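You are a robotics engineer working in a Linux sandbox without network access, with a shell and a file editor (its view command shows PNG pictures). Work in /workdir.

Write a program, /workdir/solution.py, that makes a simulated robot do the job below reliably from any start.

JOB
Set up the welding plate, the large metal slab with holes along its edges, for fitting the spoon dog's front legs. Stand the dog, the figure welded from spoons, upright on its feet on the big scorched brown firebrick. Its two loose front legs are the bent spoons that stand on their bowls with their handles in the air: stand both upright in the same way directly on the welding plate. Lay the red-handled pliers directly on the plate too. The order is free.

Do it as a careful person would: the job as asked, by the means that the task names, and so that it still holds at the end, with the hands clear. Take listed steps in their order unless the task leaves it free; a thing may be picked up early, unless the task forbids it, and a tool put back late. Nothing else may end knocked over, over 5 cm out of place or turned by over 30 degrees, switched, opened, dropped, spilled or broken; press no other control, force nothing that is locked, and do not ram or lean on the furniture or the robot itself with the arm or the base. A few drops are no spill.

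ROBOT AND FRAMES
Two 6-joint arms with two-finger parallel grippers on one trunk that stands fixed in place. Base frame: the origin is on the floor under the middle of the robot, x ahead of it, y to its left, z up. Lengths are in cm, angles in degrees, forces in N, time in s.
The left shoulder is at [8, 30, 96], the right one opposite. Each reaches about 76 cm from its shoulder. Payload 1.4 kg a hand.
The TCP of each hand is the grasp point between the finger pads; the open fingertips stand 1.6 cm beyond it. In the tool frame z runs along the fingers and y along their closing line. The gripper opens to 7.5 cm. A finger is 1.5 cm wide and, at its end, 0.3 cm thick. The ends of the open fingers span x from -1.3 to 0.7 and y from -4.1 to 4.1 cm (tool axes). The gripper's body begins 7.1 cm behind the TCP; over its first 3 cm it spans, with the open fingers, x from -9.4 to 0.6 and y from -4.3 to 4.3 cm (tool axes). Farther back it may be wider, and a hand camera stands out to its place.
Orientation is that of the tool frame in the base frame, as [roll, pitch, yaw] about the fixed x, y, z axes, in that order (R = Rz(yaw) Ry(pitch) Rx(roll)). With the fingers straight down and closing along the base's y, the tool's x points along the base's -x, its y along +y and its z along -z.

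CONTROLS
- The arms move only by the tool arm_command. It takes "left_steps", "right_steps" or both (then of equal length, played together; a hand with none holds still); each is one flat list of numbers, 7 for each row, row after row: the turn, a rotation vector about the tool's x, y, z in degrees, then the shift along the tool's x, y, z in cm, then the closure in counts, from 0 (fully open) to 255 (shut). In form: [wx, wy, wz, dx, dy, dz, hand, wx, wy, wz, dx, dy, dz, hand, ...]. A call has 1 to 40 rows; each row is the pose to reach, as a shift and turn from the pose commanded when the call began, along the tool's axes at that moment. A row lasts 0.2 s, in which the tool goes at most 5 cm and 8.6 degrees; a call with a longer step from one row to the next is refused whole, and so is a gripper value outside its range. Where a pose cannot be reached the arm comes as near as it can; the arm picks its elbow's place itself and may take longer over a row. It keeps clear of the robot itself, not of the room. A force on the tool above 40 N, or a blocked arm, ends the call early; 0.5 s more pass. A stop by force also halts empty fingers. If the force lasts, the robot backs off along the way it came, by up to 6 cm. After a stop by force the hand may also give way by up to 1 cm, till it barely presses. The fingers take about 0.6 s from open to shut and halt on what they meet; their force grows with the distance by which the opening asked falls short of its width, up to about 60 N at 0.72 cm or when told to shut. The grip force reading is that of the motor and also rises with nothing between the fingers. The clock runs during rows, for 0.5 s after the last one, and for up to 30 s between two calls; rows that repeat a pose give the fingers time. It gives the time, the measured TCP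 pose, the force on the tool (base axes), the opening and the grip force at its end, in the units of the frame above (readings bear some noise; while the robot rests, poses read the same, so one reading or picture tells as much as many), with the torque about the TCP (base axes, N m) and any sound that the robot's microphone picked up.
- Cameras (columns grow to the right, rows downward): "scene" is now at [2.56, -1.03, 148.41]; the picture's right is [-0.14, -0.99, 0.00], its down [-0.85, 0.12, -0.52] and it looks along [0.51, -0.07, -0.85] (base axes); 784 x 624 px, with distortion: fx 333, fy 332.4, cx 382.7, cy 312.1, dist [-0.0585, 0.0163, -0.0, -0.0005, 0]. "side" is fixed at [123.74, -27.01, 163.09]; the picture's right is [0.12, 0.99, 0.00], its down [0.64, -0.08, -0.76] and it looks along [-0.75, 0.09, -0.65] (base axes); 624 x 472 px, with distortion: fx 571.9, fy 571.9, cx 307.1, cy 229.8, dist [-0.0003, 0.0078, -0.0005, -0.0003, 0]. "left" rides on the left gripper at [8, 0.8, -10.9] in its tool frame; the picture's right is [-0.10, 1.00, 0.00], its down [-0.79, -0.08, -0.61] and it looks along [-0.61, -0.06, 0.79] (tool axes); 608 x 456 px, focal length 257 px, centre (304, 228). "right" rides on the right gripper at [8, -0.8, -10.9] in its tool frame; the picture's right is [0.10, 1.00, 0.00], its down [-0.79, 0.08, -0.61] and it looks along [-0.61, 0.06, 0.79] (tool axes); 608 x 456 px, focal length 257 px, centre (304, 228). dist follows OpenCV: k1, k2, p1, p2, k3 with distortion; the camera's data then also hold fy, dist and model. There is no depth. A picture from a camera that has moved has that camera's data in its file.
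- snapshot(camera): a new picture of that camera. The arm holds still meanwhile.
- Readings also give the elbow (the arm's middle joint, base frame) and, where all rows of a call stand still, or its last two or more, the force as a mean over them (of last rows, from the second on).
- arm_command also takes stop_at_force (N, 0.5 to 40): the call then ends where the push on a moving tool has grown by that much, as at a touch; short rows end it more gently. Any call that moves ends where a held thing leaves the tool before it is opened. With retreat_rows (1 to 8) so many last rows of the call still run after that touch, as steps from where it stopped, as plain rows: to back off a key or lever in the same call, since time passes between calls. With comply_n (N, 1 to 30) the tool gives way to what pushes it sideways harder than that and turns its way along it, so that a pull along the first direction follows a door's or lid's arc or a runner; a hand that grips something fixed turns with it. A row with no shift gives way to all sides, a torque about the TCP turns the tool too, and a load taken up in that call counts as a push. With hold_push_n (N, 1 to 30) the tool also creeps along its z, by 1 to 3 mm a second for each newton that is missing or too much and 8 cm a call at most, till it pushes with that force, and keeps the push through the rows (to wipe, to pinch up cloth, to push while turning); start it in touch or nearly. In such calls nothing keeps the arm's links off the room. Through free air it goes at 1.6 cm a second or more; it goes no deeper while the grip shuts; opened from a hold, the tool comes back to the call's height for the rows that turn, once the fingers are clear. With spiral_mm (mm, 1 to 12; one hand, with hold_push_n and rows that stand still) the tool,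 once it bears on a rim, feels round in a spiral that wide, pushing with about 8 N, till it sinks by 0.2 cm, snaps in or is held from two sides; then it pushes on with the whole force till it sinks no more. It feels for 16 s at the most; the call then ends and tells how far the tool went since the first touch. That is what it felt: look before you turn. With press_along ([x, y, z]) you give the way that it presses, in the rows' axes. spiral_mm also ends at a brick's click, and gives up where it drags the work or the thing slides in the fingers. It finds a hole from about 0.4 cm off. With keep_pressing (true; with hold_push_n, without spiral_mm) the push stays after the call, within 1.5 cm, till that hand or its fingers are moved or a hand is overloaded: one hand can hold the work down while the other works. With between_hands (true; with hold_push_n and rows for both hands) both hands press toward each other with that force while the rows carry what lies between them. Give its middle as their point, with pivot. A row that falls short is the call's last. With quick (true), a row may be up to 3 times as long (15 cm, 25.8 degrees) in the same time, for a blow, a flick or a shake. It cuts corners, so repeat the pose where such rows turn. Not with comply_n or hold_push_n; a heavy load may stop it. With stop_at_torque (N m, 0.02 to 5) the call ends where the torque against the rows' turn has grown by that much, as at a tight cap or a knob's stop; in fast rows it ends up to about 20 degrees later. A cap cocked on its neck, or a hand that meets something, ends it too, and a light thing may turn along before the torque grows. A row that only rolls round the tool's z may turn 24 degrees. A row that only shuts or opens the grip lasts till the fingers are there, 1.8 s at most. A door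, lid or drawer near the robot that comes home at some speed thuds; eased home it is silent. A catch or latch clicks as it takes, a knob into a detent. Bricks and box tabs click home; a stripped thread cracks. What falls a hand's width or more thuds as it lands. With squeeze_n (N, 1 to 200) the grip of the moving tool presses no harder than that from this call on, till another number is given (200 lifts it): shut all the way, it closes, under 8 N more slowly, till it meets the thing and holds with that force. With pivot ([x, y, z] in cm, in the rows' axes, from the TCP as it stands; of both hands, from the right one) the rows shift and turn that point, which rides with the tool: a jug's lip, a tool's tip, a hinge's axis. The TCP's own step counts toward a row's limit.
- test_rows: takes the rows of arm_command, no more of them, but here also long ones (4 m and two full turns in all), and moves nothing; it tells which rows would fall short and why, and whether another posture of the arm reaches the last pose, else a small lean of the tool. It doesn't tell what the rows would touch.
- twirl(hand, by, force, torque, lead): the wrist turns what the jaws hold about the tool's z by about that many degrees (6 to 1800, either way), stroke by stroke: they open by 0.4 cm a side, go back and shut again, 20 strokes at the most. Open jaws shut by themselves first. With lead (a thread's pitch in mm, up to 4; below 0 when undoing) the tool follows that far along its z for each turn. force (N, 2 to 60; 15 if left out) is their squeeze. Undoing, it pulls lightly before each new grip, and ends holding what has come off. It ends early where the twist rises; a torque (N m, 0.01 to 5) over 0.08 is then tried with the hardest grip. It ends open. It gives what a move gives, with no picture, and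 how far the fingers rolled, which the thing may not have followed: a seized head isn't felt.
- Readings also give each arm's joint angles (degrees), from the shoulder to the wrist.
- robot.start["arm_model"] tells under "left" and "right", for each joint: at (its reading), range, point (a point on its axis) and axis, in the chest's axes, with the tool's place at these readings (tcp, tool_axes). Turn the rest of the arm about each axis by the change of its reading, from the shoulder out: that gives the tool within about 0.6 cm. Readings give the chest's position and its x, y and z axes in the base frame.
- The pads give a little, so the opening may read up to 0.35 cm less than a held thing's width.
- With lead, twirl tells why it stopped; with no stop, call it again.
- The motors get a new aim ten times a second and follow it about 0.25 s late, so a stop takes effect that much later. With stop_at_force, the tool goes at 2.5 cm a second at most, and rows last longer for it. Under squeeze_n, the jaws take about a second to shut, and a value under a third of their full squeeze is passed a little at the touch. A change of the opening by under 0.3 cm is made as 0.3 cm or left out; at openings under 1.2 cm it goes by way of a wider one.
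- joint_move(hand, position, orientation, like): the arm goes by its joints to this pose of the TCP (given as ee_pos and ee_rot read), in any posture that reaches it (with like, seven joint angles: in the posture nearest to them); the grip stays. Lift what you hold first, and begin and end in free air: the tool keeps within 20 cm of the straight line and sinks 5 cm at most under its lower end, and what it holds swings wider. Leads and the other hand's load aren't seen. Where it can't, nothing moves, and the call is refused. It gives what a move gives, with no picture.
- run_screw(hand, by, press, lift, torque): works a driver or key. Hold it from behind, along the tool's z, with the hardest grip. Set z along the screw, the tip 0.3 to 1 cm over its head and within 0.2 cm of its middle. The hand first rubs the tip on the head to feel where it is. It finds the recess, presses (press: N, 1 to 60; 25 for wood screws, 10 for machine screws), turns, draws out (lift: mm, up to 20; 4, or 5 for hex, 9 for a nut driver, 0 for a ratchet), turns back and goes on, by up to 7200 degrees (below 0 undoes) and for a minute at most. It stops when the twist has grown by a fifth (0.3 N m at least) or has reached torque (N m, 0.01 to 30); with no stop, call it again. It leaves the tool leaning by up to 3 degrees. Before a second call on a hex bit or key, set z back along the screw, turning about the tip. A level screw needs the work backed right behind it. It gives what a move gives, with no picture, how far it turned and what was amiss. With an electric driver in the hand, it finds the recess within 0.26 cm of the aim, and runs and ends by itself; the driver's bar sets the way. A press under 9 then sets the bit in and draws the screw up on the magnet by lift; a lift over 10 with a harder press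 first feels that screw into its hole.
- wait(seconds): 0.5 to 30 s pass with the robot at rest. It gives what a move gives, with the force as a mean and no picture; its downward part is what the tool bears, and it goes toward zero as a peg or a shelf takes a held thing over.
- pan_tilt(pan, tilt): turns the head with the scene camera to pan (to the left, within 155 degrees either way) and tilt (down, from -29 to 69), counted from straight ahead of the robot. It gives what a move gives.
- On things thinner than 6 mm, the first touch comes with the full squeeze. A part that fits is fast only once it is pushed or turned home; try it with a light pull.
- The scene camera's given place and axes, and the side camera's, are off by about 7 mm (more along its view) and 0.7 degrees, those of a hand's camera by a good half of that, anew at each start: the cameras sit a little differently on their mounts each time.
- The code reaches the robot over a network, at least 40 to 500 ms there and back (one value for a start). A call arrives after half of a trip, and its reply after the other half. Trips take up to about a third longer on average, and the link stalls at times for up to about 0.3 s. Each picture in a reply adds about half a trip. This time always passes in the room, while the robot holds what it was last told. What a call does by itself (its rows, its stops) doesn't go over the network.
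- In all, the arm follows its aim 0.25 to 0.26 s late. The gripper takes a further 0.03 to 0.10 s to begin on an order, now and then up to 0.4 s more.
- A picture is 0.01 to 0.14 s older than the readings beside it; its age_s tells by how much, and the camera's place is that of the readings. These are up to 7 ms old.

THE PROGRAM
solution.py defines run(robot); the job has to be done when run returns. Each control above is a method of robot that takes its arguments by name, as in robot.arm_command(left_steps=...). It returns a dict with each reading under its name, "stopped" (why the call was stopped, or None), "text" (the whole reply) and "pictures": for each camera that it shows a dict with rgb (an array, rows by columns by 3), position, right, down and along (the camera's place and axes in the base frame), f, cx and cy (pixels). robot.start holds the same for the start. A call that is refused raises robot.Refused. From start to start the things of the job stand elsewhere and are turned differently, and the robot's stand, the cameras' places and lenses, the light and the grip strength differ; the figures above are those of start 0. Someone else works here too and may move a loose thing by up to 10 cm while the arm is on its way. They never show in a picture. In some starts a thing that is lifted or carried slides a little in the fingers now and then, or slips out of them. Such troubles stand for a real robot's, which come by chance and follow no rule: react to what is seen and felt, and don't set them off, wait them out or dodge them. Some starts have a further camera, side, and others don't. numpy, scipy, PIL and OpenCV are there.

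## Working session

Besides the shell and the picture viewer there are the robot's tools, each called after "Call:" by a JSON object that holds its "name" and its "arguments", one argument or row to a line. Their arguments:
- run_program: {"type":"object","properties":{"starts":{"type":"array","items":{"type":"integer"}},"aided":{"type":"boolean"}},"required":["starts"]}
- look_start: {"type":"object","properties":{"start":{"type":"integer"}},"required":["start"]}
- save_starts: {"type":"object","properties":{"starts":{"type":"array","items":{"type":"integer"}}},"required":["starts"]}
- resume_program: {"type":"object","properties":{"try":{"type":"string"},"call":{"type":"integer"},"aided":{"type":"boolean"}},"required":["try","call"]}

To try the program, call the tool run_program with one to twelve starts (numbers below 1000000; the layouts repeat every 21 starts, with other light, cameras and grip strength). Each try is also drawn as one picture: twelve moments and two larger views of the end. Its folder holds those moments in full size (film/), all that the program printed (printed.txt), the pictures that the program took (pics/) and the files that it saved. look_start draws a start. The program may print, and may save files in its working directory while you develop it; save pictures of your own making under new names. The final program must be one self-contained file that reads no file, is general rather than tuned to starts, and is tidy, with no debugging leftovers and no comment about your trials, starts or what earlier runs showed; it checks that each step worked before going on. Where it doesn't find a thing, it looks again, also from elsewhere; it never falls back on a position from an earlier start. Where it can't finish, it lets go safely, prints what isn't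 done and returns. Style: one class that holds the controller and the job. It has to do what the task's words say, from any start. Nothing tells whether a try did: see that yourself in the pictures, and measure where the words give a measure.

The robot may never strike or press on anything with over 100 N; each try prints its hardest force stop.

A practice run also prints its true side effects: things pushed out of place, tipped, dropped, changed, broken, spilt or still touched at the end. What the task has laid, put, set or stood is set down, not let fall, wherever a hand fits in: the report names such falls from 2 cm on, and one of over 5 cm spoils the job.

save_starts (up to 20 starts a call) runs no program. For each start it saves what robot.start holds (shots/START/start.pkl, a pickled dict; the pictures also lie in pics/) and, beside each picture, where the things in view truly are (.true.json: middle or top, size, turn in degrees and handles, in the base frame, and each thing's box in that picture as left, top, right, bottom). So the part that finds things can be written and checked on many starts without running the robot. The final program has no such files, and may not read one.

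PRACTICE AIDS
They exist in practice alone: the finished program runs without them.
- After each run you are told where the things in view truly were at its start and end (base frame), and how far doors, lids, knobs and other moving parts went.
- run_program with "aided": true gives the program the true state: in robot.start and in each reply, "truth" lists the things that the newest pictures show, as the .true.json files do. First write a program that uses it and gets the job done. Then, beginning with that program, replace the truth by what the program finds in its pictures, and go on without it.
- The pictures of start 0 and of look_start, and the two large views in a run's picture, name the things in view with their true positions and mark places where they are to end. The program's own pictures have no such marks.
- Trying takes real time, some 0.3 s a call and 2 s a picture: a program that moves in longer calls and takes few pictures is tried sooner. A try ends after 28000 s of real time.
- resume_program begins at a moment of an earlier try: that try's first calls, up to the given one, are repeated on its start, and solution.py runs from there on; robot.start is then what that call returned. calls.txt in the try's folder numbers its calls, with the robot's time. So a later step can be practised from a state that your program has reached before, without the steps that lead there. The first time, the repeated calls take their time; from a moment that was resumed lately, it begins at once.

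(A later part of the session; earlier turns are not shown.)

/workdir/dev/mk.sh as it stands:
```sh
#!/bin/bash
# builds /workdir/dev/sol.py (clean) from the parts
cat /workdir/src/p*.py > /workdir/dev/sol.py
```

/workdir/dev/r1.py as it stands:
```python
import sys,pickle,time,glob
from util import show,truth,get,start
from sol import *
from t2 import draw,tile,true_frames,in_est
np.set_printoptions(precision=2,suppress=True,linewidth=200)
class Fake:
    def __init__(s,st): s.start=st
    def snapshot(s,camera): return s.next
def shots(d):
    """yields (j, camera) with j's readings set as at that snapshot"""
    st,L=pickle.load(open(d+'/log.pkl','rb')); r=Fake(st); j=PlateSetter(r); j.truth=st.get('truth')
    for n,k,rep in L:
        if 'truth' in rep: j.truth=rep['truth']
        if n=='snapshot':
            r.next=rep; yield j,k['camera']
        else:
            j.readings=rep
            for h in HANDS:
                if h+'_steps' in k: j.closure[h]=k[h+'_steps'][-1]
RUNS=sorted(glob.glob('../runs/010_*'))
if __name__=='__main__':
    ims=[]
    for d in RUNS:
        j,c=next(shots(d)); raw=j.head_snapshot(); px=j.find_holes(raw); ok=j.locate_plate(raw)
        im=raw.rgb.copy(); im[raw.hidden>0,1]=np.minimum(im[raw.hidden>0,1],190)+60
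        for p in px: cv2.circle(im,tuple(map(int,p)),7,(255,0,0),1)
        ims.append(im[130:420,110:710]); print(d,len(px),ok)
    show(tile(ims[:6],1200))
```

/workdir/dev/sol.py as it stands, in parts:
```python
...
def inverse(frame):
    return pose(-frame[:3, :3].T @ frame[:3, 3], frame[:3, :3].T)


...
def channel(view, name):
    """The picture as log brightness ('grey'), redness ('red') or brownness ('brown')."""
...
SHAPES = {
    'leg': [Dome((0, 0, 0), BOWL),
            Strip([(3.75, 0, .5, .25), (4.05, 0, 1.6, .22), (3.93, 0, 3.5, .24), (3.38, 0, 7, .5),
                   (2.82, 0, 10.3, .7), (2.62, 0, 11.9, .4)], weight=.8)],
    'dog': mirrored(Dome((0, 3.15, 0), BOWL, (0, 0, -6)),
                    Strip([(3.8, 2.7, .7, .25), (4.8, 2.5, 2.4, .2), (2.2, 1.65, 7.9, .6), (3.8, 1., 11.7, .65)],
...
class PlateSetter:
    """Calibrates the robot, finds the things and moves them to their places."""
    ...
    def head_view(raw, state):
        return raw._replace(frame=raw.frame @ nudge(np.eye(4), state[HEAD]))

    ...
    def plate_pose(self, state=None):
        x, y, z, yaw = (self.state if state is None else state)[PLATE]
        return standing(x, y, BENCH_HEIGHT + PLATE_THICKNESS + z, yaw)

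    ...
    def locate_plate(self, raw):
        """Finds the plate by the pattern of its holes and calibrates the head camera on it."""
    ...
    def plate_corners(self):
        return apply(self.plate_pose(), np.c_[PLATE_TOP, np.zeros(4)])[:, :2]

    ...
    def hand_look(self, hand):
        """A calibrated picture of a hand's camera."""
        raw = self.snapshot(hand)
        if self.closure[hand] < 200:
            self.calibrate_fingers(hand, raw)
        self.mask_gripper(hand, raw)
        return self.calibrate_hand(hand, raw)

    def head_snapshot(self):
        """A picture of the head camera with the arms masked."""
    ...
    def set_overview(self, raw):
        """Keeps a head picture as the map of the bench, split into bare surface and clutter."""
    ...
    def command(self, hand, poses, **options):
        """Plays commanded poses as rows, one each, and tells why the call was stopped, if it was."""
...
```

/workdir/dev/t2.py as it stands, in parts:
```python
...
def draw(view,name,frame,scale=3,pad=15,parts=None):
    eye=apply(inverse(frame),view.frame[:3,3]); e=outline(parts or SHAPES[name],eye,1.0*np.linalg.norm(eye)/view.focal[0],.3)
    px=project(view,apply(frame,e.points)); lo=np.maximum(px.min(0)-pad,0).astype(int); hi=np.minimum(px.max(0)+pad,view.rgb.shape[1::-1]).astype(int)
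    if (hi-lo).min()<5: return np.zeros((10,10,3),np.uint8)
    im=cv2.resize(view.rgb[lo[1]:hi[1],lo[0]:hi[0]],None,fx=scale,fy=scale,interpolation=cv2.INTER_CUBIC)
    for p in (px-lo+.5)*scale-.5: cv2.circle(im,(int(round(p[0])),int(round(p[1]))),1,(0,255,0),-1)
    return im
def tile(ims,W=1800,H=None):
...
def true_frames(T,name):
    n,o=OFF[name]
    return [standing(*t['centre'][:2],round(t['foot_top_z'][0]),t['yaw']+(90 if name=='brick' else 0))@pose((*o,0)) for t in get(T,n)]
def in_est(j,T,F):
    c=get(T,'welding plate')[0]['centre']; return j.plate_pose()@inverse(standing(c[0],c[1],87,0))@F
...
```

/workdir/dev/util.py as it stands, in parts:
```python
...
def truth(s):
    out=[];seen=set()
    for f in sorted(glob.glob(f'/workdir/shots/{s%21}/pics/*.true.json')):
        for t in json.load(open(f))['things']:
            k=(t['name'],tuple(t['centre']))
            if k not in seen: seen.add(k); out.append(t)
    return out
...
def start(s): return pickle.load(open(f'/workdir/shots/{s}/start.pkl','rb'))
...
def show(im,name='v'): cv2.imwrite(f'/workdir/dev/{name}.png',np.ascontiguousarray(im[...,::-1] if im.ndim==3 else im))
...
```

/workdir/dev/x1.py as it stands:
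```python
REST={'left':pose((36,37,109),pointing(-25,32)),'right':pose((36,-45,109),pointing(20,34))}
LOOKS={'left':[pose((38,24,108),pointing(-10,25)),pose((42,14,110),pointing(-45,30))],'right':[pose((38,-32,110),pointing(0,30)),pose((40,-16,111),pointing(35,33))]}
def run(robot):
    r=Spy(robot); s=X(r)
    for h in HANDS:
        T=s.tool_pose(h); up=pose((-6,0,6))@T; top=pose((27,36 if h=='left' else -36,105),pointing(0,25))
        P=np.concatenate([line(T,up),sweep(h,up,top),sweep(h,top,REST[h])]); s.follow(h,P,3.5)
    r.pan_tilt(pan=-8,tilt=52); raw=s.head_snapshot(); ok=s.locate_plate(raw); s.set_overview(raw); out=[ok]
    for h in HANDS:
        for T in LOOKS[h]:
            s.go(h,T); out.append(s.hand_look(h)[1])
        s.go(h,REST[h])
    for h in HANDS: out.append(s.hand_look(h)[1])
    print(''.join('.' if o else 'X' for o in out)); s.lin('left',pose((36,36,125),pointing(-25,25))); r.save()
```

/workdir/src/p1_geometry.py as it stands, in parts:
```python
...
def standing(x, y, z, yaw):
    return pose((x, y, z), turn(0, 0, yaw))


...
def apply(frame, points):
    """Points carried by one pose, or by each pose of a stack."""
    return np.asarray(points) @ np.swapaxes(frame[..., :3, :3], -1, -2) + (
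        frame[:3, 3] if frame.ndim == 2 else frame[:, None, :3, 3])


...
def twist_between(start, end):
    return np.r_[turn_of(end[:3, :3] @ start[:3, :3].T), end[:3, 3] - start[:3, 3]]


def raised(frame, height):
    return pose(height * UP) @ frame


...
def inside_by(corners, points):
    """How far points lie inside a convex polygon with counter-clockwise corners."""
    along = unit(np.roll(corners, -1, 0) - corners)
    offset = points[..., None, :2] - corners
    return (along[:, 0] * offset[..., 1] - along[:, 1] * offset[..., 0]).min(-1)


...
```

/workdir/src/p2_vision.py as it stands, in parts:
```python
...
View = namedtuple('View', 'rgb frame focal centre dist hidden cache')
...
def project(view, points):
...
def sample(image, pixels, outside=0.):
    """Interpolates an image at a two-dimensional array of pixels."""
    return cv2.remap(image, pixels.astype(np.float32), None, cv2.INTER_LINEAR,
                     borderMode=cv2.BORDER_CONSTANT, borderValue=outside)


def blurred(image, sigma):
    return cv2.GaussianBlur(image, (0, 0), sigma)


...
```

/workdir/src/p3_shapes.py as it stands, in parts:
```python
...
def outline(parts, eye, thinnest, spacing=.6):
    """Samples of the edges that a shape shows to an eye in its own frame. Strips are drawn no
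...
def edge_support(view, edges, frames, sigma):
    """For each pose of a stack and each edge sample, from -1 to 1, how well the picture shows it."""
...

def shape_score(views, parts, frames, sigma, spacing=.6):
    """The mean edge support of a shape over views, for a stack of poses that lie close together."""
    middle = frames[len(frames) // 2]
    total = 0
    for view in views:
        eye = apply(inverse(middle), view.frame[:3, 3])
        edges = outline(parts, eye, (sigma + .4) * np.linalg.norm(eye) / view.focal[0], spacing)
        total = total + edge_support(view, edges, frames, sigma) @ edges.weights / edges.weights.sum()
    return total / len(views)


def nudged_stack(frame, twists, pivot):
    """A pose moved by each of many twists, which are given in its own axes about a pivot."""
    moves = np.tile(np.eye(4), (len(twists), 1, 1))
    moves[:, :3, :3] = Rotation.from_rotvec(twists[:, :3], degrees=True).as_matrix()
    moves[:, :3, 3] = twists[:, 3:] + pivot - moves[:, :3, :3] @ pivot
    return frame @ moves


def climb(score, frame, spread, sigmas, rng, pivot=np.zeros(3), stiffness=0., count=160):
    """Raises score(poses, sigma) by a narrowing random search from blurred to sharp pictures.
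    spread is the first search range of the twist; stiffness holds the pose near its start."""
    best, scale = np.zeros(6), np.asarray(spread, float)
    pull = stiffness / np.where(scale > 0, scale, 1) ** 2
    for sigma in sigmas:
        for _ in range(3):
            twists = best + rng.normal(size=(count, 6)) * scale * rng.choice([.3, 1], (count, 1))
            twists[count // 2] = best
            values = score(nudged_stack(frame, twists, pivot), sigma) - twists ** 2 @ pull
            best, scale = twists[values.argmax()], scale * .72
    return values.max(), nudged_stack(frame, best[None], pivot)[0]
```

Call:
{"name": "run_program", "arguments": {
  "starts": [1,9,11,12,20,27],
  "aided": true
}}

```text
start 1: the program ran to its end; ended at 32 s after 17 calls; force stops 0; side effects: none; picture: runs/011_start1/film.png
truly, at the start (base frame, cm): spoon dog middle [58.6, -32.2, 96.2], turned -152.0 degrees; scorched firebrick middle [56.9, -13.2, 88.5], turned -90.0 degrees; bent spoon leg middle [51.9, 5.4, 91.1], turned 99.0 degrees; welding plate middle [53.8, -35.3, 86.0], turned -90.0 degrees; bent spoon leg middle [50.3, 15.8, 91.1], turned -156.0 degrees; pliers middle [58.2, 13.9, 85.8], turned -90.0 degrees; teaspoon middle [46.5, 31.0, 85.4], turned -90.0 degrees; teaspoon middle [54.9, 28.5, 85.4], turned -93.0 degrees; spoon handle middle [49.1, 42.5, 85.4], turned to 0.0 degrees (shut 0.0, open 90.0); spoon handle middle [54.2, 41.5, 85.4], turned to 0.0 degrees (shut 0.0, open 90.0); teaspoon middle [59.7, 28.0, 85.4], turned -86.0 degrees; steel shim middle [43.6, -11.0, 87.3], turned -98.0 degrees; spoon handle middle [59.8, 41.5, 85.4], turned to 0.0 degrees (shut 0.0, open 90.0); spoon handle offcut middle [45.4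, -10.5, 87.5], turned -112.0 degrees; tablespoon middle [49.0, 53.4, 85.5], turned -89.0 degrees; top bench drawer middle [58.0, 20.2, 71.5], slid to 0.0 (shut 0.0, open 38.0)
truly, at the end (base frame, cm): spoon dog middle [58.6, -32.2, 96.2], turned -152.0 degrees; scorched firebrick middle [56.9, -13.2, 88.5], turned -90.0 degrees; bent spoon leg middle [51.9, 5.4, 91.1], turned 99.0 degrees; welding plate middle [53.8, -35.3, 86.0], turned -90.0 degrees; bent spoon leg middle [50.3, 15.8, 91.1], turned -156.0 degrees; pliers middle [58.2, 13.9, 85.8], turned -90.0 degrees; teaspoon middle [46.5, 31.0, 85.4], turned -90.0 degrees; spoon handle middle [49.1, 42.5, 85.4], turned to 0.0 degrees (shut 0.0, open 90.0); spoon handle middle [54.2, 41.5, 85.4], turned to 0.0 degrees (shut 0.0, open 90.0); white firebrick middle [58.9, -61.1, 88.4], turned -90.0 degrees; teaspoon middle [54.9, 28.5, 85.4], turned -93.0 degrees; tablespoon middle [49.0, 53.4, 85.5], turned -89.0 degrees; spoon handle middle [59.8, 41.5, 85.4], turned to 0.0 degrees (shut 0.0, open 90.0); teaspoon middle [59.7, 28.0, 85.4], turned -86.0 degrees; tablespoon middle [54.6, 52.4, 85.5], turned -92.0 degrees; tablespoon middle [59.4, 52.4, 85.5], turned -88.0 degrees
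truly, parts that move: spoon handle turns from 0 (shut) to 90 (open) degrees: 0 at the start, 0 to 0 on the way, 0 at the end; spoon handle turns from 0 (shut) to 90 (open) degrees: 0 at the start, 0 to 0 on the way, 0 at the end; spoon handle turns from 0 (shut) to 90 (open) degrees: 0 at the start, 0 to 0 on the way, 0 at the end; top bench drawer slides from 0 (shut) to 380 (open) mm: 0 at the start, 0 to 0 on the way, 0 at the end; earth clamp lever turns from 0 (shut) to 22 (open) degrees: -1 at the start, -1 to -1 on the way, -1 at the end; torch trigger slides from 0 (shut) to 5 (open) mm: -0 at the start, -0 to -0 on the way, -0 at the end
.......

start 9: the program ran to its end; ended at 31 s after 17 calls; force stops 0; side effects: none; picture: runs/011_start9/film.png
truly, at the start (base frame, cm): spoon dog middle [53.6, -22.2, 96.2], turned -152.0 degrees; scorched firebrick middle [51.9, -3.2, 88.5], turned -90.0 degrees; bent spoon leg middle [45.0, 17.2, 91.1], turned -26.0 degrees; welding plate middle [48.8, -25.3, 86.0], turned -90.0 degrees; bent spoon leg middle [42.9, 26.7, 91.1], turned -80.0 degrees; pliers middle [53.2, 23.9, 85.8], turned -90.0 degrees; teaspoon middle [41.5, 41.0, 85.4], turned -90.0 degrees; earth clamp middle [36.3, 9.6, 86.2], turned -90.0 degrees; earth clamp lever middle [36.3, 10.0, 89.8], turned to -1.0 degrees (shut 0.0, open 22.0); teaspoon middle [49.9, 38.5, 85.4], turned -93.0 degrees; steel shim middle [38.6, -1.0, 87.3], turned -98.0 degrees; teaspoon middle [54.7, 38.0, 85.4], turned -86.0 degrees; spoon handle offcut middle [40.4, -0.5, 87.5], turned -112.0 degrees; spoon handle middle [44.1, 52.5, 85.4], turned to 0.0 degrees (shut 0.0, open 90.0); top bench drawer middle [53.0, 30.2, 71.5],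 slid to 0.0 (shut 0.0, open 38.0); spoon handle middle [49.2, 51.5, 85.4], turned to 0.0 degrees (shut 0.0, open 90.0)
truly, at the end (base frame, cm): spoon dog middle [53.6, -22.2, 96.2], turned -152.0 degrees; scorched firebrick middle [51.9, -3.2, 88.5], turned -90.0 degrees; bent spoon leg middle [45.0, 17.2, 91.1], turned -26.0 degrees; welding plate middle [48.8, -25.3, 86.0], turned -90.0 degrees; bent spoon leg middle [42.9, 26.7, 91.1], turned -80.0 degrees; pliers middle [53.2, 23.9, 85.8], turned -90.0 degrees; white firebrick middle [53.9, -51.1, 88.4], turned -90.0 degrees; teaspoon middle [41.5, 41.0, 85.4], turned -90.0 degrees; teaspoon middle [49.9, 38.5, 85.4], turned -93.0 degrees; spoon handle middle [44.1, 52.5, 85.4], turned to 0.0 degrees (shut 0.0, open 90.0); teaspoon middle [54.7, 38.0, 85.4], turned -86.0 degrees; spoon handle middle [49.2, 51.5, 85.4], turned to 0.0 degrees (shut 0.0, open 90.0); earth clamp lever middle [36.3, 10.0, 89.8], turned to -1.0 degrees (shut 0.0, open 22.0); spoon handle middle [54.8, 51.5, 85.4], turned to 0.0 degrees (shut 0.0, open 90.0); earth clamp middle [36.3, 9.6, 86.2], turned -90.0 degrees; torch trigger middle [64.6, 39.7, 86.4], slid to -0.0 (shut 0.0, open 0.5)
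truly, parts that move: earth clamp lever turns from 0 (shut) to 22 (open) degrees: -1 at the start, -1 to -1 on the way, -1 at the end; spoon handle turns from 0 (shut) to 90 (open) degrees: 0 at the start, 0 to 0 on the way, 0 at the end; top bench drawer slides from 0 (shut) to 380 (open) mm: 0 at the start, 0 to 0 on the way, 0 at the end; spoon handle turns from 0 (shut) to 90 (open) degrees: 0 at the start, 0 to 0 on the way, 0 at the end; spoon handle turns from 0 (shut) to 90 (open) degrees: 0 at the start, 0 to 0 on the way, 0 at the end; torch trigger slides from 0 (shut) to 5 (open) mm: -0 at the start, -0 to -0 on the way, -0 at the end
.......

start 11: the program ran to its end; ended at 27 s after 17 calls; force stops 0; side effects: none; picture: runs/011_start11/film.png
truly, at the start (base frame, cm): spoon dog middle [63.6, -22.2, 96.2], turned -152.0 degrees; scorched firebrick middle [61.9, -3.2, 88.5], turned -90.0 degrees; bent spoon leg middle [54.9, 16.8, 91.1], turned 36.0 degrees; welding plate middle [58.8, -25.3, 86.0], turned -90.0 degrees; bent spoon leg middle [54.9, 25.4, 91.1], turned 165.0 degrees; pliers middle [63.2, 23.9, 85.8], turned -90.0 degrees; teaspoon middle [51.5, 41.0, 85.4], turned -90.0 degrees; earth clamp middle [46.3, 9.6, 86.2], turned -90.0 degrees; earth clamp lever middle [46.3, 10.0, 89.8], turned to -1.0 degrees (shut 0.0, open 22.0); teaspoon middle [59.9, 38.5, 85.4], turned -93.0 degrees; teaspoon middle [64.7, 38.0, 85.4], turned -86.0 degrees; spoon handle middle [54.1, 52.5, 85.4], turned to 0.0 degrees (shut 0.0, open 90.0); top bench drawer middle [63.0, 30.2, 71.5], slid to 0.0 (shut 0.0, open 38.0); spoon handle middle [59.2, 51.5, 85.4], turned to 0.0 degrees (shut 0.0, open 90.0); steel shim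 middle [48.6, -1.0, 87.3], turned -98.0 degrees; spoon handle offcut middle [50.4, -0.5, 87.5], turned -112.0 degrees
truly, at the end (base frame, cm): spoon dog middle [63.6, -22.2, 96.2], turned -152.0 degrees; scorched firebrick middle [61.9, -3.2, 88.5], turned -90.0 degrees; bent spoon leg middle [54.9, 16.8, 91.1], turned 36.0 degrees; welding plate middle [58.8, -25.3, 86.0], turned -90.0 degrees; bent spoon leg middle [54.9, 25.4, 91.1], turned 165.0 degrees; pliers middle [63.2, 23.9, 85.8], turned -90.0 degrees; teaspoon middle [51.5, 41.0, 85.4], turned -90.0 degrees; white firebrick middle [63.9, -51.1, 88.4], turned -90.0 degrees; spoon handle middle [54.1, 52.5, 85.4], turned to 0.0 degrees (shut 0.0, open 90.0); teaspoon middle [59.9, 38.5, 85.4], turned -93.0 degrees; earth clamp lever middle [46.3, 10.0, 89.8], turned to -1.0 degrees (shut 0.0, open 22.0); spoon handle middle [59.2, 51.5, 85.4], turned to 0.0 degrees (shut 0.0, open 90.0); earth clamp middle [46.3, 9.6, 86.2], turned -90.0 degrees; teaspoon middle [64.7, 38.0, 85.4], turned -86.0 degrees; spoon handle middle [64.8, 51.5, 85.4], turned to 0.0 degrees (shut 0.0, open 90.0); tablespoon middle [54.0, 63.4, 85.5], turned -89.0 degrees
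truly, parts that move: earth clamp lever turns from 0 (shut) to 22 (open) degrees: -1 at the start, -1 to -1 on the way, -1 at the end; spoon handle turns from 0 (shut) to 90 (open) degrees: 0 at the start, 0 to 0 on the way, 0 at the end; top bench drawer slides from 0 (shut) to 380 (open) mm: 0 at the start, 0 to 0 on the way, 0 at the end; spoon handle turns from 0 (shut) to 90 (open) degrees: 0 at the start, 0 to 0 on the way, 0 at the end; spoon handle turns from 0 (shut) to 90 (open) degrees: 0 at the start, 0 to 0 on the way, 0 at the end
.......

start 12: the program ran to its end; ended at 33 s after 17 calls; force stops 0; side effects: none; picture: runs/011_start12/film.png
truly, at the start (base frame, cm): spoon dog middle [58.6, -27.2, 96.2], turned -152.0 degrees; scorched firebrick middle [56.9, -8.2, 88.5], turned -90.0 degrees; bent spoon leg middle [52.6, 14.5, 91.1], turned -110.0 degrees; welding plate middle [53.8, -30.3, 86.0], turned -90.0 degrees; bent spoon leg middle [46.5, 24.2, 91.1], turned -2.0 degrees; pliers middle [58.2, 18.9, 85.8], turned -90.0 degrees; teaspoon middle [46.5, 36.0, 85.4], turned -90.0 degrees; teaspoon middle [54.9, 33.5, 85.4], turned -93.0 degrees; spoon handle middle [49.1, 47.5, 85.4], turned to 0.0 degrees (shut 0.0, open 90.0); earth clamp middle [41.3, 4.6, 86.2], turned -90.0 degrees; earth clamp lever middle [41.3, 5.0, 89.8], turned to -1.0 degrees (shut 0.0, open 22.0); steel shim middle [43.6, -6.0, 87.3], turned -98.0 degrees; spoon handle offcut middle [45.4, -5.5, 87.5], turned -112.0 degrees; spoon handle middle [54.2, 46.5, 85.4], turned to 0.0 degrees (shut 0.0, open 90.0); teaspoon middle [59.7, 33.0, 85.4], turned -86.0 degrees; top bench drawer middle [58.0, 25.2, 71.5], slid to 0.0 (shut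 0.0, open 38.0)
truly, at the end (base frame, cm): spoon dog middle [58.6, -27.2, 96.2], turned -152.0 degrees; scorched firebrick middle [56.9, -8.2, 88.5], turned -90.0 degrees; bent spoon leg middle [52.6, 14.5, 91.1], turned -110.0 degrees; welding plate middle [53.8, -30.3, 86.0], turned -90.0 degrees; bent spoon leg middle [46.5, 24.2, 91.1], turned -2.0 degrees; pliers middle [58.2, 18.9, 85.8], turned -90.0 degrees; teaspoon middle [46.5, 36.0, 85.4], turned -90.0 degrees; white firebrick middle [58.9, -56.1, 88.4], turned -90.0 degrees; spoon handle middle [49.1, 47.5, 85.4], turned to 0.0 degrees (shut 0.0, open 90.0); teaspoon middle [54.9, 33.5, 85.4], turned -93.0 degrees; spoon handle middle [54.2, 46.5, 85.4], turned to 0.0 degrees (shut 0.0, open 90.0); teaspoon middle [59.7, 33.0, 85.4], turned -86.0 degrees; spoon handle middle [59.8, 46.5, 85.4], turned to 0.0 degrees (shut 0.0, open 90.0); tablespoon middle [49.0, 58.4, 85.5], turned -89.0 degrees; tablespoon middle [54.6, 57.4, 85.5], turned -92.0 degrees; earth clamp lever middle [41.3, 5.0, 89.8], turned to -1.0 degrees (shut 0.0, open 22.0)
truly, parts that move: spoon handle turns from 0 (shut) to 90 (open) degrees: 0 at the start, 0 to 0 on the way, 0 at the end; earth clamp lever turns from 0 (shut) to 22 (open) degrees: -1 at the start, -1 to -1 on the way, -1 at the end; spoon handle turns from 0 (shut) to 90 (open) degrees: 0 at the start, 0 to 0 on the way, 0 at the end; top bench drawer slides from 0 (shut) to 380 (open) mm: 0 at the start, 0 to 0 on the way, 0 at the end; spoon handle turns from 0 (shut) to 90 (open) degrees: 0 at the start, 0 to 0 on the way, 0 at the end; torch trigger slides from 0 (shut) to 5 (open) mm: -0 at the start, -0 to -0 on the way, -0 at the end
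.......

start 20: the program ran to its end; ended at 28 s after 17 calls; force stops 0; side effects: none; picture: runs/011_start20/film.png
truly, at the start (base frame, cm): spoon dog middle [53.6, -32.2, 96.2], turned -152.0 degrees; scorched firebrick middle [51.9, -13.2, 88.5], turned -90.0 degrees; bent spoon leg middle [46.7, 6.8, 91.1], turned 79.0 degrees; welding plate middle [48.8, -35.3, 86.0], turned -90.0 degrees; bent spoon leg middle [42.9, 16.7, 91.1], turned -80.0 degrees; pliers middle [53.2, 13.9, 85.8], turned -90.0 degrees; teaspoon middle [41.5, 31.0, 85.4], turned -90.0 degrees; teaspoon middle [49.9, 28.5, 85.4], turned -93.0 degrees; spoon handle middle [44.1, 42.5, 85.4], turned to 0.0 degrees (shut 0.0, open 90.0); teaspoon middle [54.7, 28.0, 85.4], turned -86.0 degrees; spoon handle middle [49.2, 41.5, 85.4], turned to 0.0 degrees (shut 0.0, open 90.0); spoon handle middle [54.8, 41.5, 85.4], turned to 0.0 degrees (shut 0.0, open 90.0); steel shim middle [38.6, -11.0, 87.3], turned -98.0 degrees; spoon handle offcut middle [40.4, -10.5, 87.5], turned -112.0 degrees; top bench drawer middle [53.0, 20.2, 71.5], slid to 0.0 (shut 0.0, open 38.0); tablespoon middle [44.0, 53.4, 85.5], turned -89.0 degrees
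truly, at the end (base frame, cm): spoon dog middle [53.6, -32.2, 96.2], turned -152.0 degrees; scorched firebrick middle [51.9, -13.2, 88.5], turned -90.0 degrees; bent spoon leg middle [46.7, 6.8, 91.1], turned 79.0 degrees; welding plate middle [48.8, -35.3, 86.0], turned -90.0 degrees; bent spoon leg middle [42.9, 16.7, 91.1], turned -80.0 degrees; pliers middle [53.2, 13.9, 85.8], turned -90.0 degrees; teaspoon middle [41.5, 31.0, 85.4], turned -90.0 degrees; spoon handle middle [44.1, 42.5, 85.4], turned to 0.0 degrees (shut 0.0, open 90.0); white firebrick middle [53.9, -61.1, 88.4], turned -90.0 degrees; spoon handle middle [49.2, 41.5, 85.4], turned to 0.0 degrees (shut 0.0, open 90.0); teaspoon middle [49.9, 28.5, 85.4], turned -93.0 degrees; tablespoon middle [44.0, 53.4, 85.5], turned -89.0 degrees; spoon handle middle [54.8, 41.5, 85.4], turned to 0.0 degrees (shut 0.0, open 90.0); teaspoon middle [54.7, 28.0, 85.4], turned -86.0 degrees; tablespoon middle [49.6, 52.4, 85.5], turned -92.0 degrees; tablespoon middle [54.4, 52.4, 85.5], turned -88.0 degrees
truly, parts that move: spoon handle turns from 0 (shut) to 90 (open) degrees: 0 at the start, 0 to 0 on the way, 0 at the end; spoon handle turns from 0 (shut) to 90 (open) degrees: 0 at the start, 0 to 0 on the way, 0 at the end; spoon handle turns from 0 (shut) to 90 (open) degrees: 0 at the start, 0 to 0 on the way, 0 at the end; top bench drawer slides from 0 (shut) to 380 (open) mm: 0 at the start, 0 to 0 on the way, 0 at the end; earth clamp lever turns from 0 (shut) to 22 (open) degrees: -1 at the start, -1 to -1 on the way, -1 at the end; torch trigger slides from 0 (shut) to 5 (open) mm: -0 at the start, -0 to -0 on the way, -0 at the end; spoon handle turns from 0 (shut) to 90 (open) degrees: 0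 at the start, 0 to 0 on the way, 0 at the end
.......

start 27: the program ran to its end; ended at 27 s after 17 calls; force stops 0; side effects: none; picture: runs/011_start27/film.png
truly, at the start (base frame, cm): spoon dog middle [58.6, -22.2, 96.2], turned -152.0 degrees; scorched firebrick middle [56.9, -3.2, 88.5], turned -90.0 degrees; bent spoon leg middle [48.9, 16.6, 91.1], turned 25.0 degrees; welding plate middle [53.8, -25.3, 86.0], turned -90.0 degrees; bent spoon leg middle [46.0, 28.1, 91.1], turned 62.0 degrees; pliers middle [58.2, 23.9, 85.8], turned -90.0 degrees; teaspoon middle [46.5, 41.0, 85.4], turned -90.0 degrees; earth clamp middle [41.3, 9.6, 86.2], turned -90.0 degrees; earth clamp lever middle [41.3, 10.0, 89.8], turned to -1.0 degrees (shut 0.0, open 22.0); teaspoon middle [54.9, 38.5, 85.4], turned -93.0 degrees; spoon handle middle [49.1, 52.5, 85.4], turned to 0.0 degrees (shut 0.0, open 90.0); teaspoon middle [59.7, 38.0, 85.4], turned -86.0 degrees; steel shim middle [43.6, -1.0, 87.3], turned -98.0 degrees; spoon handle middle [54.2, 51.5, 85.4], turned to 0.0 degrees (shut 0.0, open 90.0); top bench drawer middle [58.0, 30.2, 71.5], slid to 0.0 (shut 0.0, open 38.0); spoon handle offcut middle [45.4, -0.5, 87.5], turned -112.0 degrees
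truly, at the end (base frame, cm): spoon dog middle [58.6, -22.2, 96.2], turned -152.0 degrees; scorched firebrick middle [56.9, -3.2, 88.5], turned -90.0 degrees; bent spoon leg middle [48.9, 16.6, 91.1], turned 25.0 degrees; welding plate middle [53.8, -25.3, 86.0], turned -90.0 degrees; bent spoon leg middle [46.0, 28.1, 91.1], turned 62.0 degrees; pliers middle [58.2, 23.9, 85.8], turned -90.0 degrees; teaspoon middle [46.5, 41.0, 85.4], turned -90.0 degrees; white firebrick middle [58.9, -51.1, 88.4], turned -90.0 degrees; teaspoon middle [54.9, 38.5, 85.4], turned -93.0 degrees; spoon handle middle [49.1, 52.5, 85.4], turned to 0.0 degrees (shut 0.0, open 90.0); earth clamp lever middle [41.3, 10.0, 89.8], turned to -1.0 degrees (shut 0.0, open 22.0); spoon handle middle [54.2, 51.5, 85.4], turned to 0.0 degrees (shut 0.0, open 90.0); teaspoon middle [59.7, 38.0, 85.4], turned -86.0 degrees; earth clamp middle [41.3, 9.6, 86.2], turned -90.0 degrees; spoon handle middle [59.8, 51.5, 85.4], turned to 0.0 degrees (shut 0.0, open 90.0); tablespoon middle [49.0, 63.4, 85.5], turned -89.0 degrees
truly, parts that move: earth clamp lever turns from 0 (shut) to 22 (open) degrees: -1 at the start, -1 to -1 on the way, -1 at the end; spoon handle turns from 0 (shut) to 90 (open) degrees: 0 at the start, 0 to 0 on the way, 0 at the end; spoon handle turns from 0 (shut) to 90 (open) degrees: 0 at the start, 0 to 0 on the way, 0 at the end; top bench drawer slides from 0 (shut) to 380 (open) mm: 0 at the start, 0 to 0 on the way, 0 at the end; spoon handle turns from 0 (shut) to 90 (open) degrees: 0 at the start, 0 to 0 on the way, 0 at the end
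.......
```

```bash
cd /workdir/dev; export OMP_NUM_THREADS=1 OPENBLAS_NUM_THREADS=1
sed -i 's/010_/011_/' r1.py
python3 - <<'E'
from r1 import *
st,L=pickle.load(open(RUNS[0]+'/log.pkl','rb')); print(L[-1][2]['text'][:330]); print([k for k in L[-1][2] if 'left' not in k and 'right' not in k]); print(L[0][2]['text'][:60])
D=[]
for d in RUNS:
    V=[]
    for j,c in shots(d):
        if c=='scene': raw=j.head_snapshot(); j.locate_plate(raw); j.set_overview(raw)
        else:
            v,ok=j.hand_look(c); V.append((c,v._replace(frame=inverse(j.plate_pose())@v.frame,cache={})))
    V=[(c,tuple(v._replace(frame=j.plate_pose()@v.frame))) for c,v in V]
    T=truth(int(d.split('start')[1])) 
    D.append(dict(s=d,state=j.state,cov=j.covariance,raw=tuple(j.overview._replace(cache={})),V=V,T={n:[in_est(j,j.robot.start['truth'],F) for F in true_frames(j.robot.start['truth'],n)] for n in SHAPES},readings={k:v for k,v in j.readings.items()}))
    print(d,j.state[:10])
pickle.dump(D,open('surv.pkl','wb'))
im=j.overview.rgb.copy(); j.set_overview(j.overview); im[j.clutter>0]=(255,0,255); im[j.overview.hidden>0,1]=200
show(tile([j.overview.rgb[130:420,90:698],im[130:420,90:698],V[-2][1][0][::-1,::-1],V[-1][1][0][::-1,::-1]],1216))
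E
```

```text
time_s: 32.2
left_ee_pos: [36.79, 36.34, 114.44]
left_ee_rot: [178.8, 32.3, 154.8]
left_contact_force: [-4.8, -2.5, -7.8]
left_wrist_torque: [0.05, -0.05, -0.01]
left_gripper_width: 7.5
left_gripper_force: 0.1
left_joint angles: [-17.6, 4.0, 0.0, 62.8, 87.4, 69.7, -37.7]
left_elbow: [9.71, 31.2, 122.3]
left hand out of reach, ap
['stopped', 'text', 'time_s', 'chest position', 'chest axes', 'head pan, tilt', 'truth', 'pictures']
time_s: 3.4
left_ee_pos: [35.93, 36.88, 108.92]
left_ee_rot:
../runs/011_start1 [  0.13  -0.49  -0.33  -0.26   0.27  -0.14  54.1  -34.6   -0.16   1.21]
../runs/011_start11 [  0.21   0.26   0.62  -0.14   0.35  -1.08  57.67 -25.96  -0.23  -0.63]
../runs/011_start12 [  0.14  -0.49  -0.8   -0.22   0.13  -0.48  53.05 -29.84  -0.15   0.77]
../runs/011_start20 [ -0.51   0.25  -0.07  -0.07   0.08   0.26  47.6  -35.44   0.05  -0.19]
../runs/011_start27 [ -0.     0.79   0.66  -0.25   0.74   0.01  53.05 -25.79  -0.16  -0.35]
../runs/011_start9 [ -0.2   -0.58  -1.15  -0.13  -0.24   1.05  49.01 -24.65  -0.15   1.12]
```

View /workdir/dev/v.png

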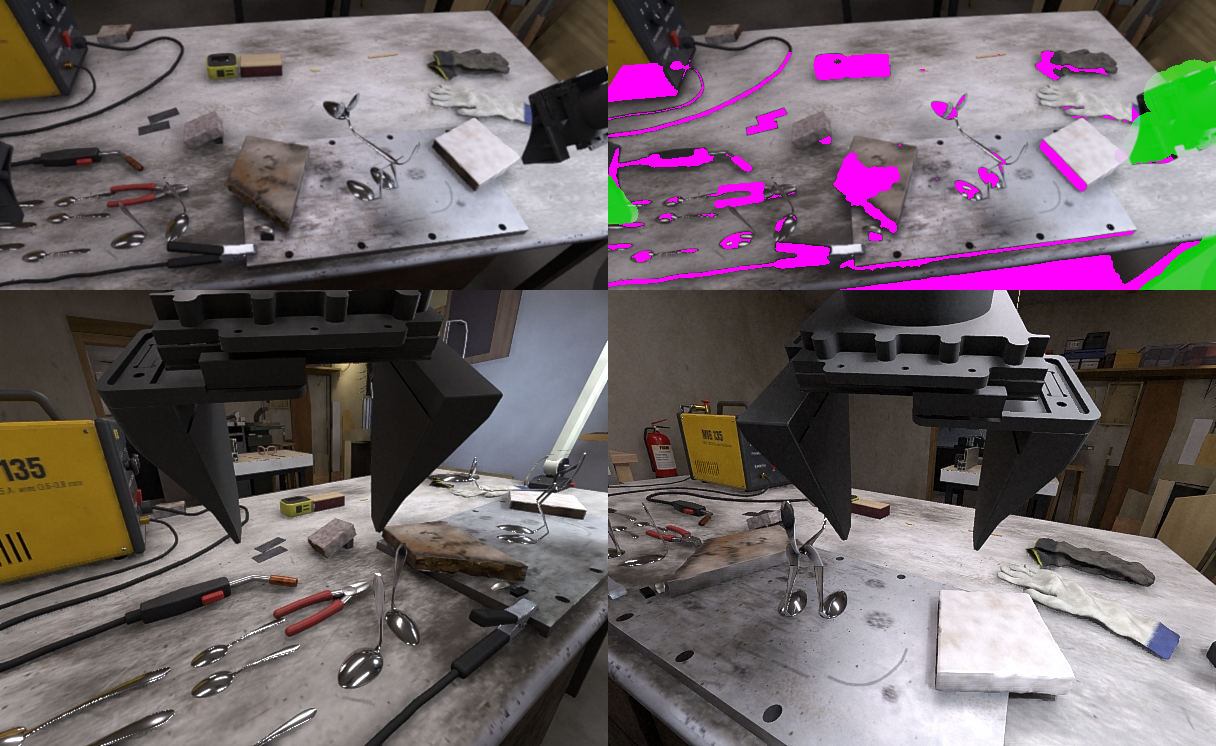

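```bash
cd /workdir/dev; export OMP_NUM_THREADS=1 OPENBLAS_NUM_THREADS=1; python3 -c "
import pickle
st,L=pickle.load(open('../runs/011_start1/log.pkl','rb')); print(L[-1][2]['text'][300:1000].split('right_ee_pos')[0])"
python3 - <<'E'
p='../src/p3_shapes.py'; t=open(p).read()
a=t.index('def shape_score'); b=t.index('def nudged_stack')
t=t[:a]+'''def shape_score(views, parts, frames, sigma, spacing=.6):
    """The mean edge support of a shape in views, for a stack of poses that lie close together.
    Edges count where they are in sight, and the less the smaller the picture shows them."""
    middle = frames[len(frames) // 2]
    total, weight = 0, .15
    for view in views:
        eye = apply(inverse(middle), view.frame[:3, 3])
        scale = view.focal[0] / np.linalg.norm(eye)
        edges = outline(parts, eye, (sigma + .4) / scale, spacing)
        weights = edges.weights / edges.weights.sum() * min(scale / 5, 2) * in_sight(view, apply(middle, edges.points))
        total, weight = total + edge_support(view, edges, frames, sigma) @ weights, weight + weights.sum()
    return total / weight


def candidates(view, parts, places, yaws, count):
    """The poses among places and yaws at which a shape fits a blurred picture best, no two alike."""
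    found = []
    tiles = np.unique(places[:, :2] // 12, axis=0, return_inverse=True)[1].ravel()
    for tile, yaw in itertools.product(range(tiles.max() + 1), yaws):
        frames = np.tile(standing(0, 0, 0, yaw), ((tiles == tile).sum(), 1, 1))
        frames[:, :3, 3] = places[tiles == tile]
        scores = shape_score([view], parts, frames, 1.6, 1.)
        found += [(scores[i], frames[i]) for i in np.argsort(-scores)[:6]]
    chosen = []
    for _, frame in sorted(found, key=lambda entry: -entry[0]):
        if len(chosen) < count and not any(alike(frame, other, 1.5, 25) for other in chosen):
            chosen.append(frame)
    return chosen


'''+t[b:]
open(p,'w').write(t)
p='../src/p2_vision.py'; t=open(p).read()
t=t.replace('''def blurred(image''','''def in_sight(view, points):
    ahead = (points - view.frame[:3, 3]) @ view.frame[:3, 2] > 1
    return ahead & (sample(view.hidden, project(view, points)[None], 1)[0] == 0)


def blurred(image''')
open(p,'w').write(t)
p='../src/p1_geometry.py'; t=open(p).read()
t=t.replace('''def raised(frame''','''def alike(first, second, distance, angle):
    return (np.linalg.norm(first[:3, 3] - second[:3, 3]) < distance
            and np.sum(first[:3, :3] * second[:3, :3]) > 1 + 2 * np.cos(np.radians(angle)))


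def raised(frame''')
open(p,'w').write(t)
E
./mk.sh
cat > f1.py <<'E'
from r1 import *
def load():
    for D in pickle.load(open('surv.pkl','rb')):
        j=PlateSetter(Fake(D['readings'])); j.state=D['state']; j.covariance=D['cov']; j.set_overview(View(*D['raw']))
        V=[View(*v) for c,v in D['V']]; yield j,[j.head_view(j.overview,j.state),V[-2],V[-1]],D['T'],D['s']
if __name__=='__main__':
  for j,views,T,s in load():
    x,y=np.meshgrid(np.arange(33,76,.7),np.arange(-55,48,.7)); P=np.c_[x.ravel(),y.ravel(),np.zeros(x.size)]
    P[:,2]=j.plate_pose()[2,3]-2*(inside_by(j.plate_corners(),P)<0)
    for n in SHAPES:
        t=time.time(); C=candidates(views[0],SHAPES[n],P,range(0,360,12),16); t1=time.time()-t
        R=[climb(lambda f,sg:shape_score(views,SHAPES[n],f,sg),F,[0,0,6,.5,.5,0],(1.6,1.),j.rng,count=60)+(i,) for i,F in enumerate(C)]
        R.sort(key=lambda r:-r[0]); out=[]; seen=[]
        for sc,F,i in R:
            if any(alike(F,o,1,15) for o in seen): continue
            seen.append(F); k=[q for q,G in enumerate(T[n]) if alike(F,G,1.5,15)]
            out.append('%.2f%s'%(sc,'*%d(%.1f,%.0f)'%(i,np.linalg.norm((F-T[n][k[0]])[:2,3]),twist_between(F,T[n][k[0]])[2]) if k else '[%d,%d]'%tuple(F[:2,3])))
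        print(s[-4:],n,'%.1f %.1f'%(t1,time.time()-t-t1),' '.join(out[:5 if n=='leg' else 3]))
E
python3 f1.py
```

```text
.3]
left hand out of reach, approached as far as the arm can: row 4 (row 4: joint 4 at its end (1 is at the shoulder); short by 1.2 cm and 1.0 degrees)

art1 leg 3.3 0.5 0.36*0(0.4,-1) 0.24[55,-36] 0.20[49,16] 0.18[52,-31] 0.18[55,-36]
art1 dog 10.0 1.5 0.25*0(0.1,0) 0.14[34,38] 0.13[33,-46]
art1 pliers 5.9 0.9 0.51*0(0.3,-2) 0.39[58,22] 0.32[57,23]
art1 brick 4.9 0.6 0.32*0(0.1,0) 0.17[60,-10] 0.17[61,-12]
rt11 leg 3.2 0.5 0.38*0(0.2,-1) 0.27*5(0.4,-1) 0.26[59,-28] 0.19[56,-22] 0.15[59,-28]
rt11 dog 9.9 1.4 0.28*0(0.1,-0) 0.14[34,42] 0.14[34,22]
rt11 pliers 5.6 0.9 0.48*4(0.2,-1) 0.40[63,30] 0.21[59,30]
rt11 brick 5.3 0.7 0.30*0(0.1,0) 0.20[61,-2] 0.16[61,-50]
rt12 leg 3.3 0.5 0.37*0(0.4,-0) 0.34*4(0.2,1) 0.28[54,-32] 0.23[45,24] 0.21[52,-26]
rt12 dog 10.0 1.4 0.29*0(0.2,1) 0.15[53,-29] 0.14[34,43]
rt12 pliers 5.6 0.9 0.50*2(0.3,-2) 0.39[57,26] 0.27[57,22]
rt12 brick 4.8 0.6 0.33*1(0.2,-0) 0.18[62,-8] 0.17[58,-8]
rt20 leg 3.1 0.5 0.42*0(0.4,1) 0.31*13(0.5,1) 0.29[49,-37] 0.25[46,-31] 0.19[48,-37]
rt20 dog 9.7 1.4 0.31*1(0.1,0) 0.15[48,-34] 0.10[68,30]
rt20 pliers 5.6 0.9 0.54*1(0.4,-1) 0.41[53,21] 0.38*10(1.1,-2)
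rt20 brick 4.7 0.6 0.35*0(0.1,-0) 0.20[54,-11] 0.19[50,-12]
rt27 leg 3.1 0.5 0.34*0(0.4,1) 0.30[54,-28] 0.23[45,27] 0.23[51,-22] 0.16[51,-46]
rt27 dog 9.6 1.5 0.29*0(0.2,-0) 0.15[34,45] 0.13[35,48]
rt27 pliers 5.5 0.9 0.51*0(0.3,-2) 0.40[58,30] 0.23[55,23]
rt27 brick 4.5 0.6 0.33*2(0.1,-1) 0.17[59,-4] 0.16[60,-3]
art9 leg 3.0 0.5 0.42*0(0.4,1) 0.30[50,-26] 0.22[42,27] 0.22[47,-21] 0.21[50,-26]
art9 dog 9.7 1.4 0.33*0(0.2,0) 0.12[49,-24] 0.08[58,29]
art9 pliers 5.6 0.9 0.56*0(0.3,-1) 0.42[53,32] 0.32[53,22]
art9 brick 4.8 0.6 0.32*3(0.2,0) 0.17[54,-3] 0.16[55,0]
```

```bash
cd /workdir/dev; export OMP_NUM_THREADS=1 OPENBLAS_NUM_THREADS=1; cat > f2.py <<'E'
from f1 import *
ims=[]
for j,views,T,s in load():
    for F in T['leg']:
        sc,G=climb(lambda f,sg:shape_score(views,SHAPES['leg'],f,sg),F,[0,0,3,.3,.3,0],(1.6,1.),j.rng,count=60)
        print(s[-4:],'%.2f'%sc,[[round(float(shape_score([v],SHAPES['leg'],G[None],sg)[0]),2) for sg in (2.2,1.6,1,.7)] for v in views[:2]],twist_between(F,G)[2:5])
        if sc<.33: ims+=[draw(views[0],'leg',G,4,8),draw(views[1],'leg',G,3,8)[::-1,::-1]]
show(tile(ims,1300,230))
E
python3 f2.py
```

```text
art1 0.23 [[0.07, 0.11, 0.2, 0.23], [0.22, 0.23, 0.2, 0.19]] [0.73 0.15 0.34]
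art1 0.37 [[0.28, 0.33, 0.37, 0.38], [0.25, 0.3, 0.33, 0.31]] [-0.28  0.18  0.27]
rt11 0.27 [[0.24, 0.24, 0.25, 0.25], [0.23, 0.23, 0.27, 0.3]] [-0.18  0.19  0.21]
rt11 0.38 [[0.33, 0.37, 0.41, 0.41], [0.4, 0.39, 0.43, 0.45]] [0.94 0.08 0.15]
rt12 0.34 [[0.22, 0.27, 0.34, 0.35], [0.15, 0.23, 0.31, 0.35]] [-1.18  0.19  0.05]
rt12 0.37 [[0.29, 0.32, 0.37, 0.37], [0.37, 0.4, 0.43, 0.43]] [-0.44  0.28  0.26]
rt20 0.31 [[0.2, 0.23, 0.26, 0.27], [0.21, 0.24, 0.29, 0.32]] [-1.59  0.22  0.43]
rt20 0.42 [[0.26, 0.32, 0.38, 0.38], [0.36, 0.39, 0.42, 0.41]] [-0.29  0.3   0.13]
rt27 0.25 [[0.19, 0.23, 0.25, 0.25], [0.14, 0.17, 0.21, 0.2]] [1.25 0.5  0.27]
rt27 0.34 [[0.31, 0.36, 0.39, 0.39], [0.22, 0.26, 0.32, 0.34]] [0.78 0.34 0.25]
art9 0.31 [[0.12, 0.16, 0.19, 0.21], [0.36, 0.41, 0.42, 0.42]] [0.58 0.36 0.12]
art9 0.42 [[0.26, 0.33, 0.39, 0.4], [0.36, 0.38, 0.41, 0.42]] [-0.97  0.32  0.15]
```

View /workdir/dev/v.png

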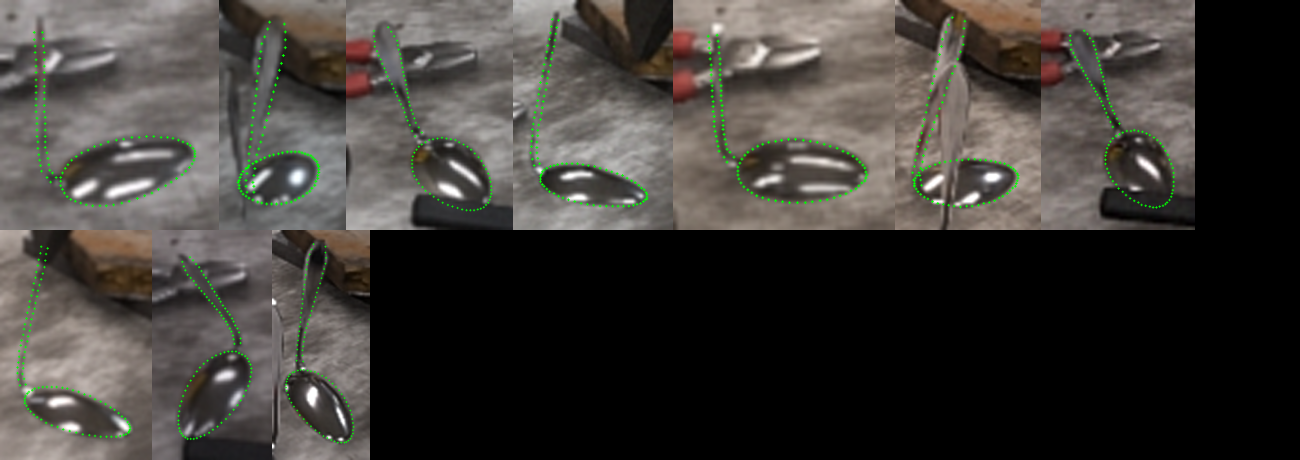

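```bash
cd /workdir/dev; export OMP_NUM_THREADS=1 OPENBLAS_NUM_THREADS=1; python3 - <<'E'
p='../src/p3_shapes.py'; t=open(p).read()
a=t.index('def candidates'); b=t.index('def nudged_stack')
t=t[:a]+'''def candidates(views, parts, rest, places, sigma, spacing, count):
    """The poses at which a shape, resting in a given way, fits blurred pictures best, no two alike."""
    found = []
    tiles = np.unique(places[:, :2] // 14, axis=0, return_inverse=True)[1].ravel()
    for tile, yaw in itertools.product(np.unique(tiles), range(0, 360, 12)):
        frames = np.tile(standing(0, 0, 0, yaw) @ rest, ((tiles == tile).sum(), 1, 1))
        frames[:, :3, 3] += places[tiles == tile]
        scores = shape_score(views, parts, frames, sigma, spacing)
        found += [(scores[i], frames[i]) for i in np.argsort(-scores)[:5]]
    chosen = []
    for _, frame in sorted(found, key=lambda entry: -entry[0]):
        if len(chosen) < count and not any(alike(frame, other, 2, 30) for other in chosen):
            chosen.append(frame)
    return chosen


'''+t[b:]
open(p,'w').write(t)
E
./mk.sh
cat > f3.py <<'E'
from f1 import *
import sol
for j,views,T,s in load():
    head=views[0]; g=channel(head,'grey'); busy=np.sqrt(np.maximum(blurred((blurred(g,.8)-blurred(g,5))**2,head.focal[0]/65),0))
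    for n,(grid,sg,sp,K,thr) in dict(brick=(1.3,2.5,1.5,12,0),dog=(.8,1.8,1.8,12,.13),pliers=(.8,1.8,1.3,12,.13),leg=(.5,1.3,1.,36,.13)).items():
        x,y=np.meshgrid(np.arange(32,76,grid),np.arange(-60,48,grid)); P=np.c_[x.ravel(),y.ravel(),np.zeros(x.size)]
        P[:,2]=j.plate_pose()[2,3]-2*(inside_by(j.plate_corners(),P)<0)
        b=sample(busy,project(head,P)[None])[0]; keep=b>=thr
        if n=='leg': keep&=np.linalg.norm(P-T['dog'][0][:3,3],axis=1)>6
        t=time.time(); C=candidates(views if n=='leg' else views[:1],SHAPES[n],np.eye(4),P[keep],sg,sp,K); t1=time.time()-t
        R=[climb(lambda f,sg:shape_score(views,SHAPES[n],f,sg),F,[0,0,6,.6,.6,0],(1.6,1.),j.rng,count=60)+(i,) for i,F in enumerate(C)]
        R.sort(key=lambda r:-r[0]); out=[]; seen=[]
        for sc,F,i in R:
            if any(alike(F,o,4,180) for o in seen): continue
            seen.append(F); k=[q for q,G in enumerate(T[n]) if alike(F,G,1.5,15)]
            out.append('%.2f%s'%(sc,'*%d'%i if k else '[%d,%d]'%tuple(F[:2,3])))
        print(s[-4:],n,'%.2f'%keep.mean(),sample(busy,project(head,np.array([F[:3,3] for F in T[n]]))[None])[0],'%.1f %.1f'%(t1,time.time()-t-t1),' '.join(out[:4 if n=='leg' else 2]))
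E
python3 f3.py
```

```text
art1 brick 1.00 [0.12] 2.0 0.6 0.32*0 0.15[59,-58]
art1 dog 0.52 [0.26] 4.7 1.1 0.25*0 0.12[34,38]
art1 pliers 0.52 [0.22] 3.6 0.7 0.51*0 0.39[58,22]
art1 leg 0.50 [0.25 0.29] 7.3 1.2 0.36*0 0.23*1 0.16[53,-55] 0.14[70,31]
rt11 brick 1.00 [0.13] 2.4 0.6 0.31*0 0.16[61,-50]
rt11 dog 0.51 [0.3] 4.9 1.1 0.28*0 0.13[34,30]
rt11 pliers 0.51 [0.21] 3.5 0.7 0.48*0 0.40[63,30]
rt11 leg 0.49 [0.34 0.35] 7.6 1.1 0.38*0 0.27*1 0.27[31,-60] 0.15[56,-47]
rt12 brick 1.00 [0.14] 2.0 0.5 0.33*0 0.18[61,-8]
rt12 dog 0.57 [0.32] 4.8 1.2 0.30*0 0.11[33,46]
rt12 pliers 0.57 [0.21] 4.3 0.8 0.50*0 0.39[57,26]
rt12 leg 0.55 [0.27 0.31] 8.3 1.2 0.37*0 0.34*1 0.16[33,-46] 0.16[32,25]
rt20 brick 1.00 [0.13] 2.3 0.6 0.35*2 0.16[48,-11]
rt20 dog 0.49 [0.29] 5.1 1.2 0.31*0 0.10[68,30]
rt20 pliers 0.49 [0.23] 3.9 0.8 0.54*0 0.41[53,21]
rt20 leg 0.46 [0.23 0.28] 7.3 1.0 0.42*0 0.32*1 0.16[62,18] 0.15[74,15]
rt27 brick 1.00 [0.14] 1.9 0.5 0.33*0 0.13[56,-50]
rt27 dog 0.56 [0.35] 4.8 1.2 0.29*0 0.12[35,44]
rt27 pliers 0.56 [0.22] 3.8 0.7 0.51*0 0.40[58,30]
rt27 leg 0.54 [0.33 0.33] 7.7 1.0 0.34*0 0.25*2 0.17[31,-45] 0.17[32,29]
art9 brick 1.00 [0.13] 2.0 0.5 0.32*0 0.11[46,25]
art9 dog 0.41 [0.31] 4.1 1.1 0.33*0 0.09[36,46]
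art9 pliers 0.41 [0.2] 3.1 0.7 0.56*0 0.42[53,32]
art9 leg 0.39 [0.25 0.33] 6.1 1.0 0.42*0 0.30*1 0.19[48,-45] 0.18[75,27]
```

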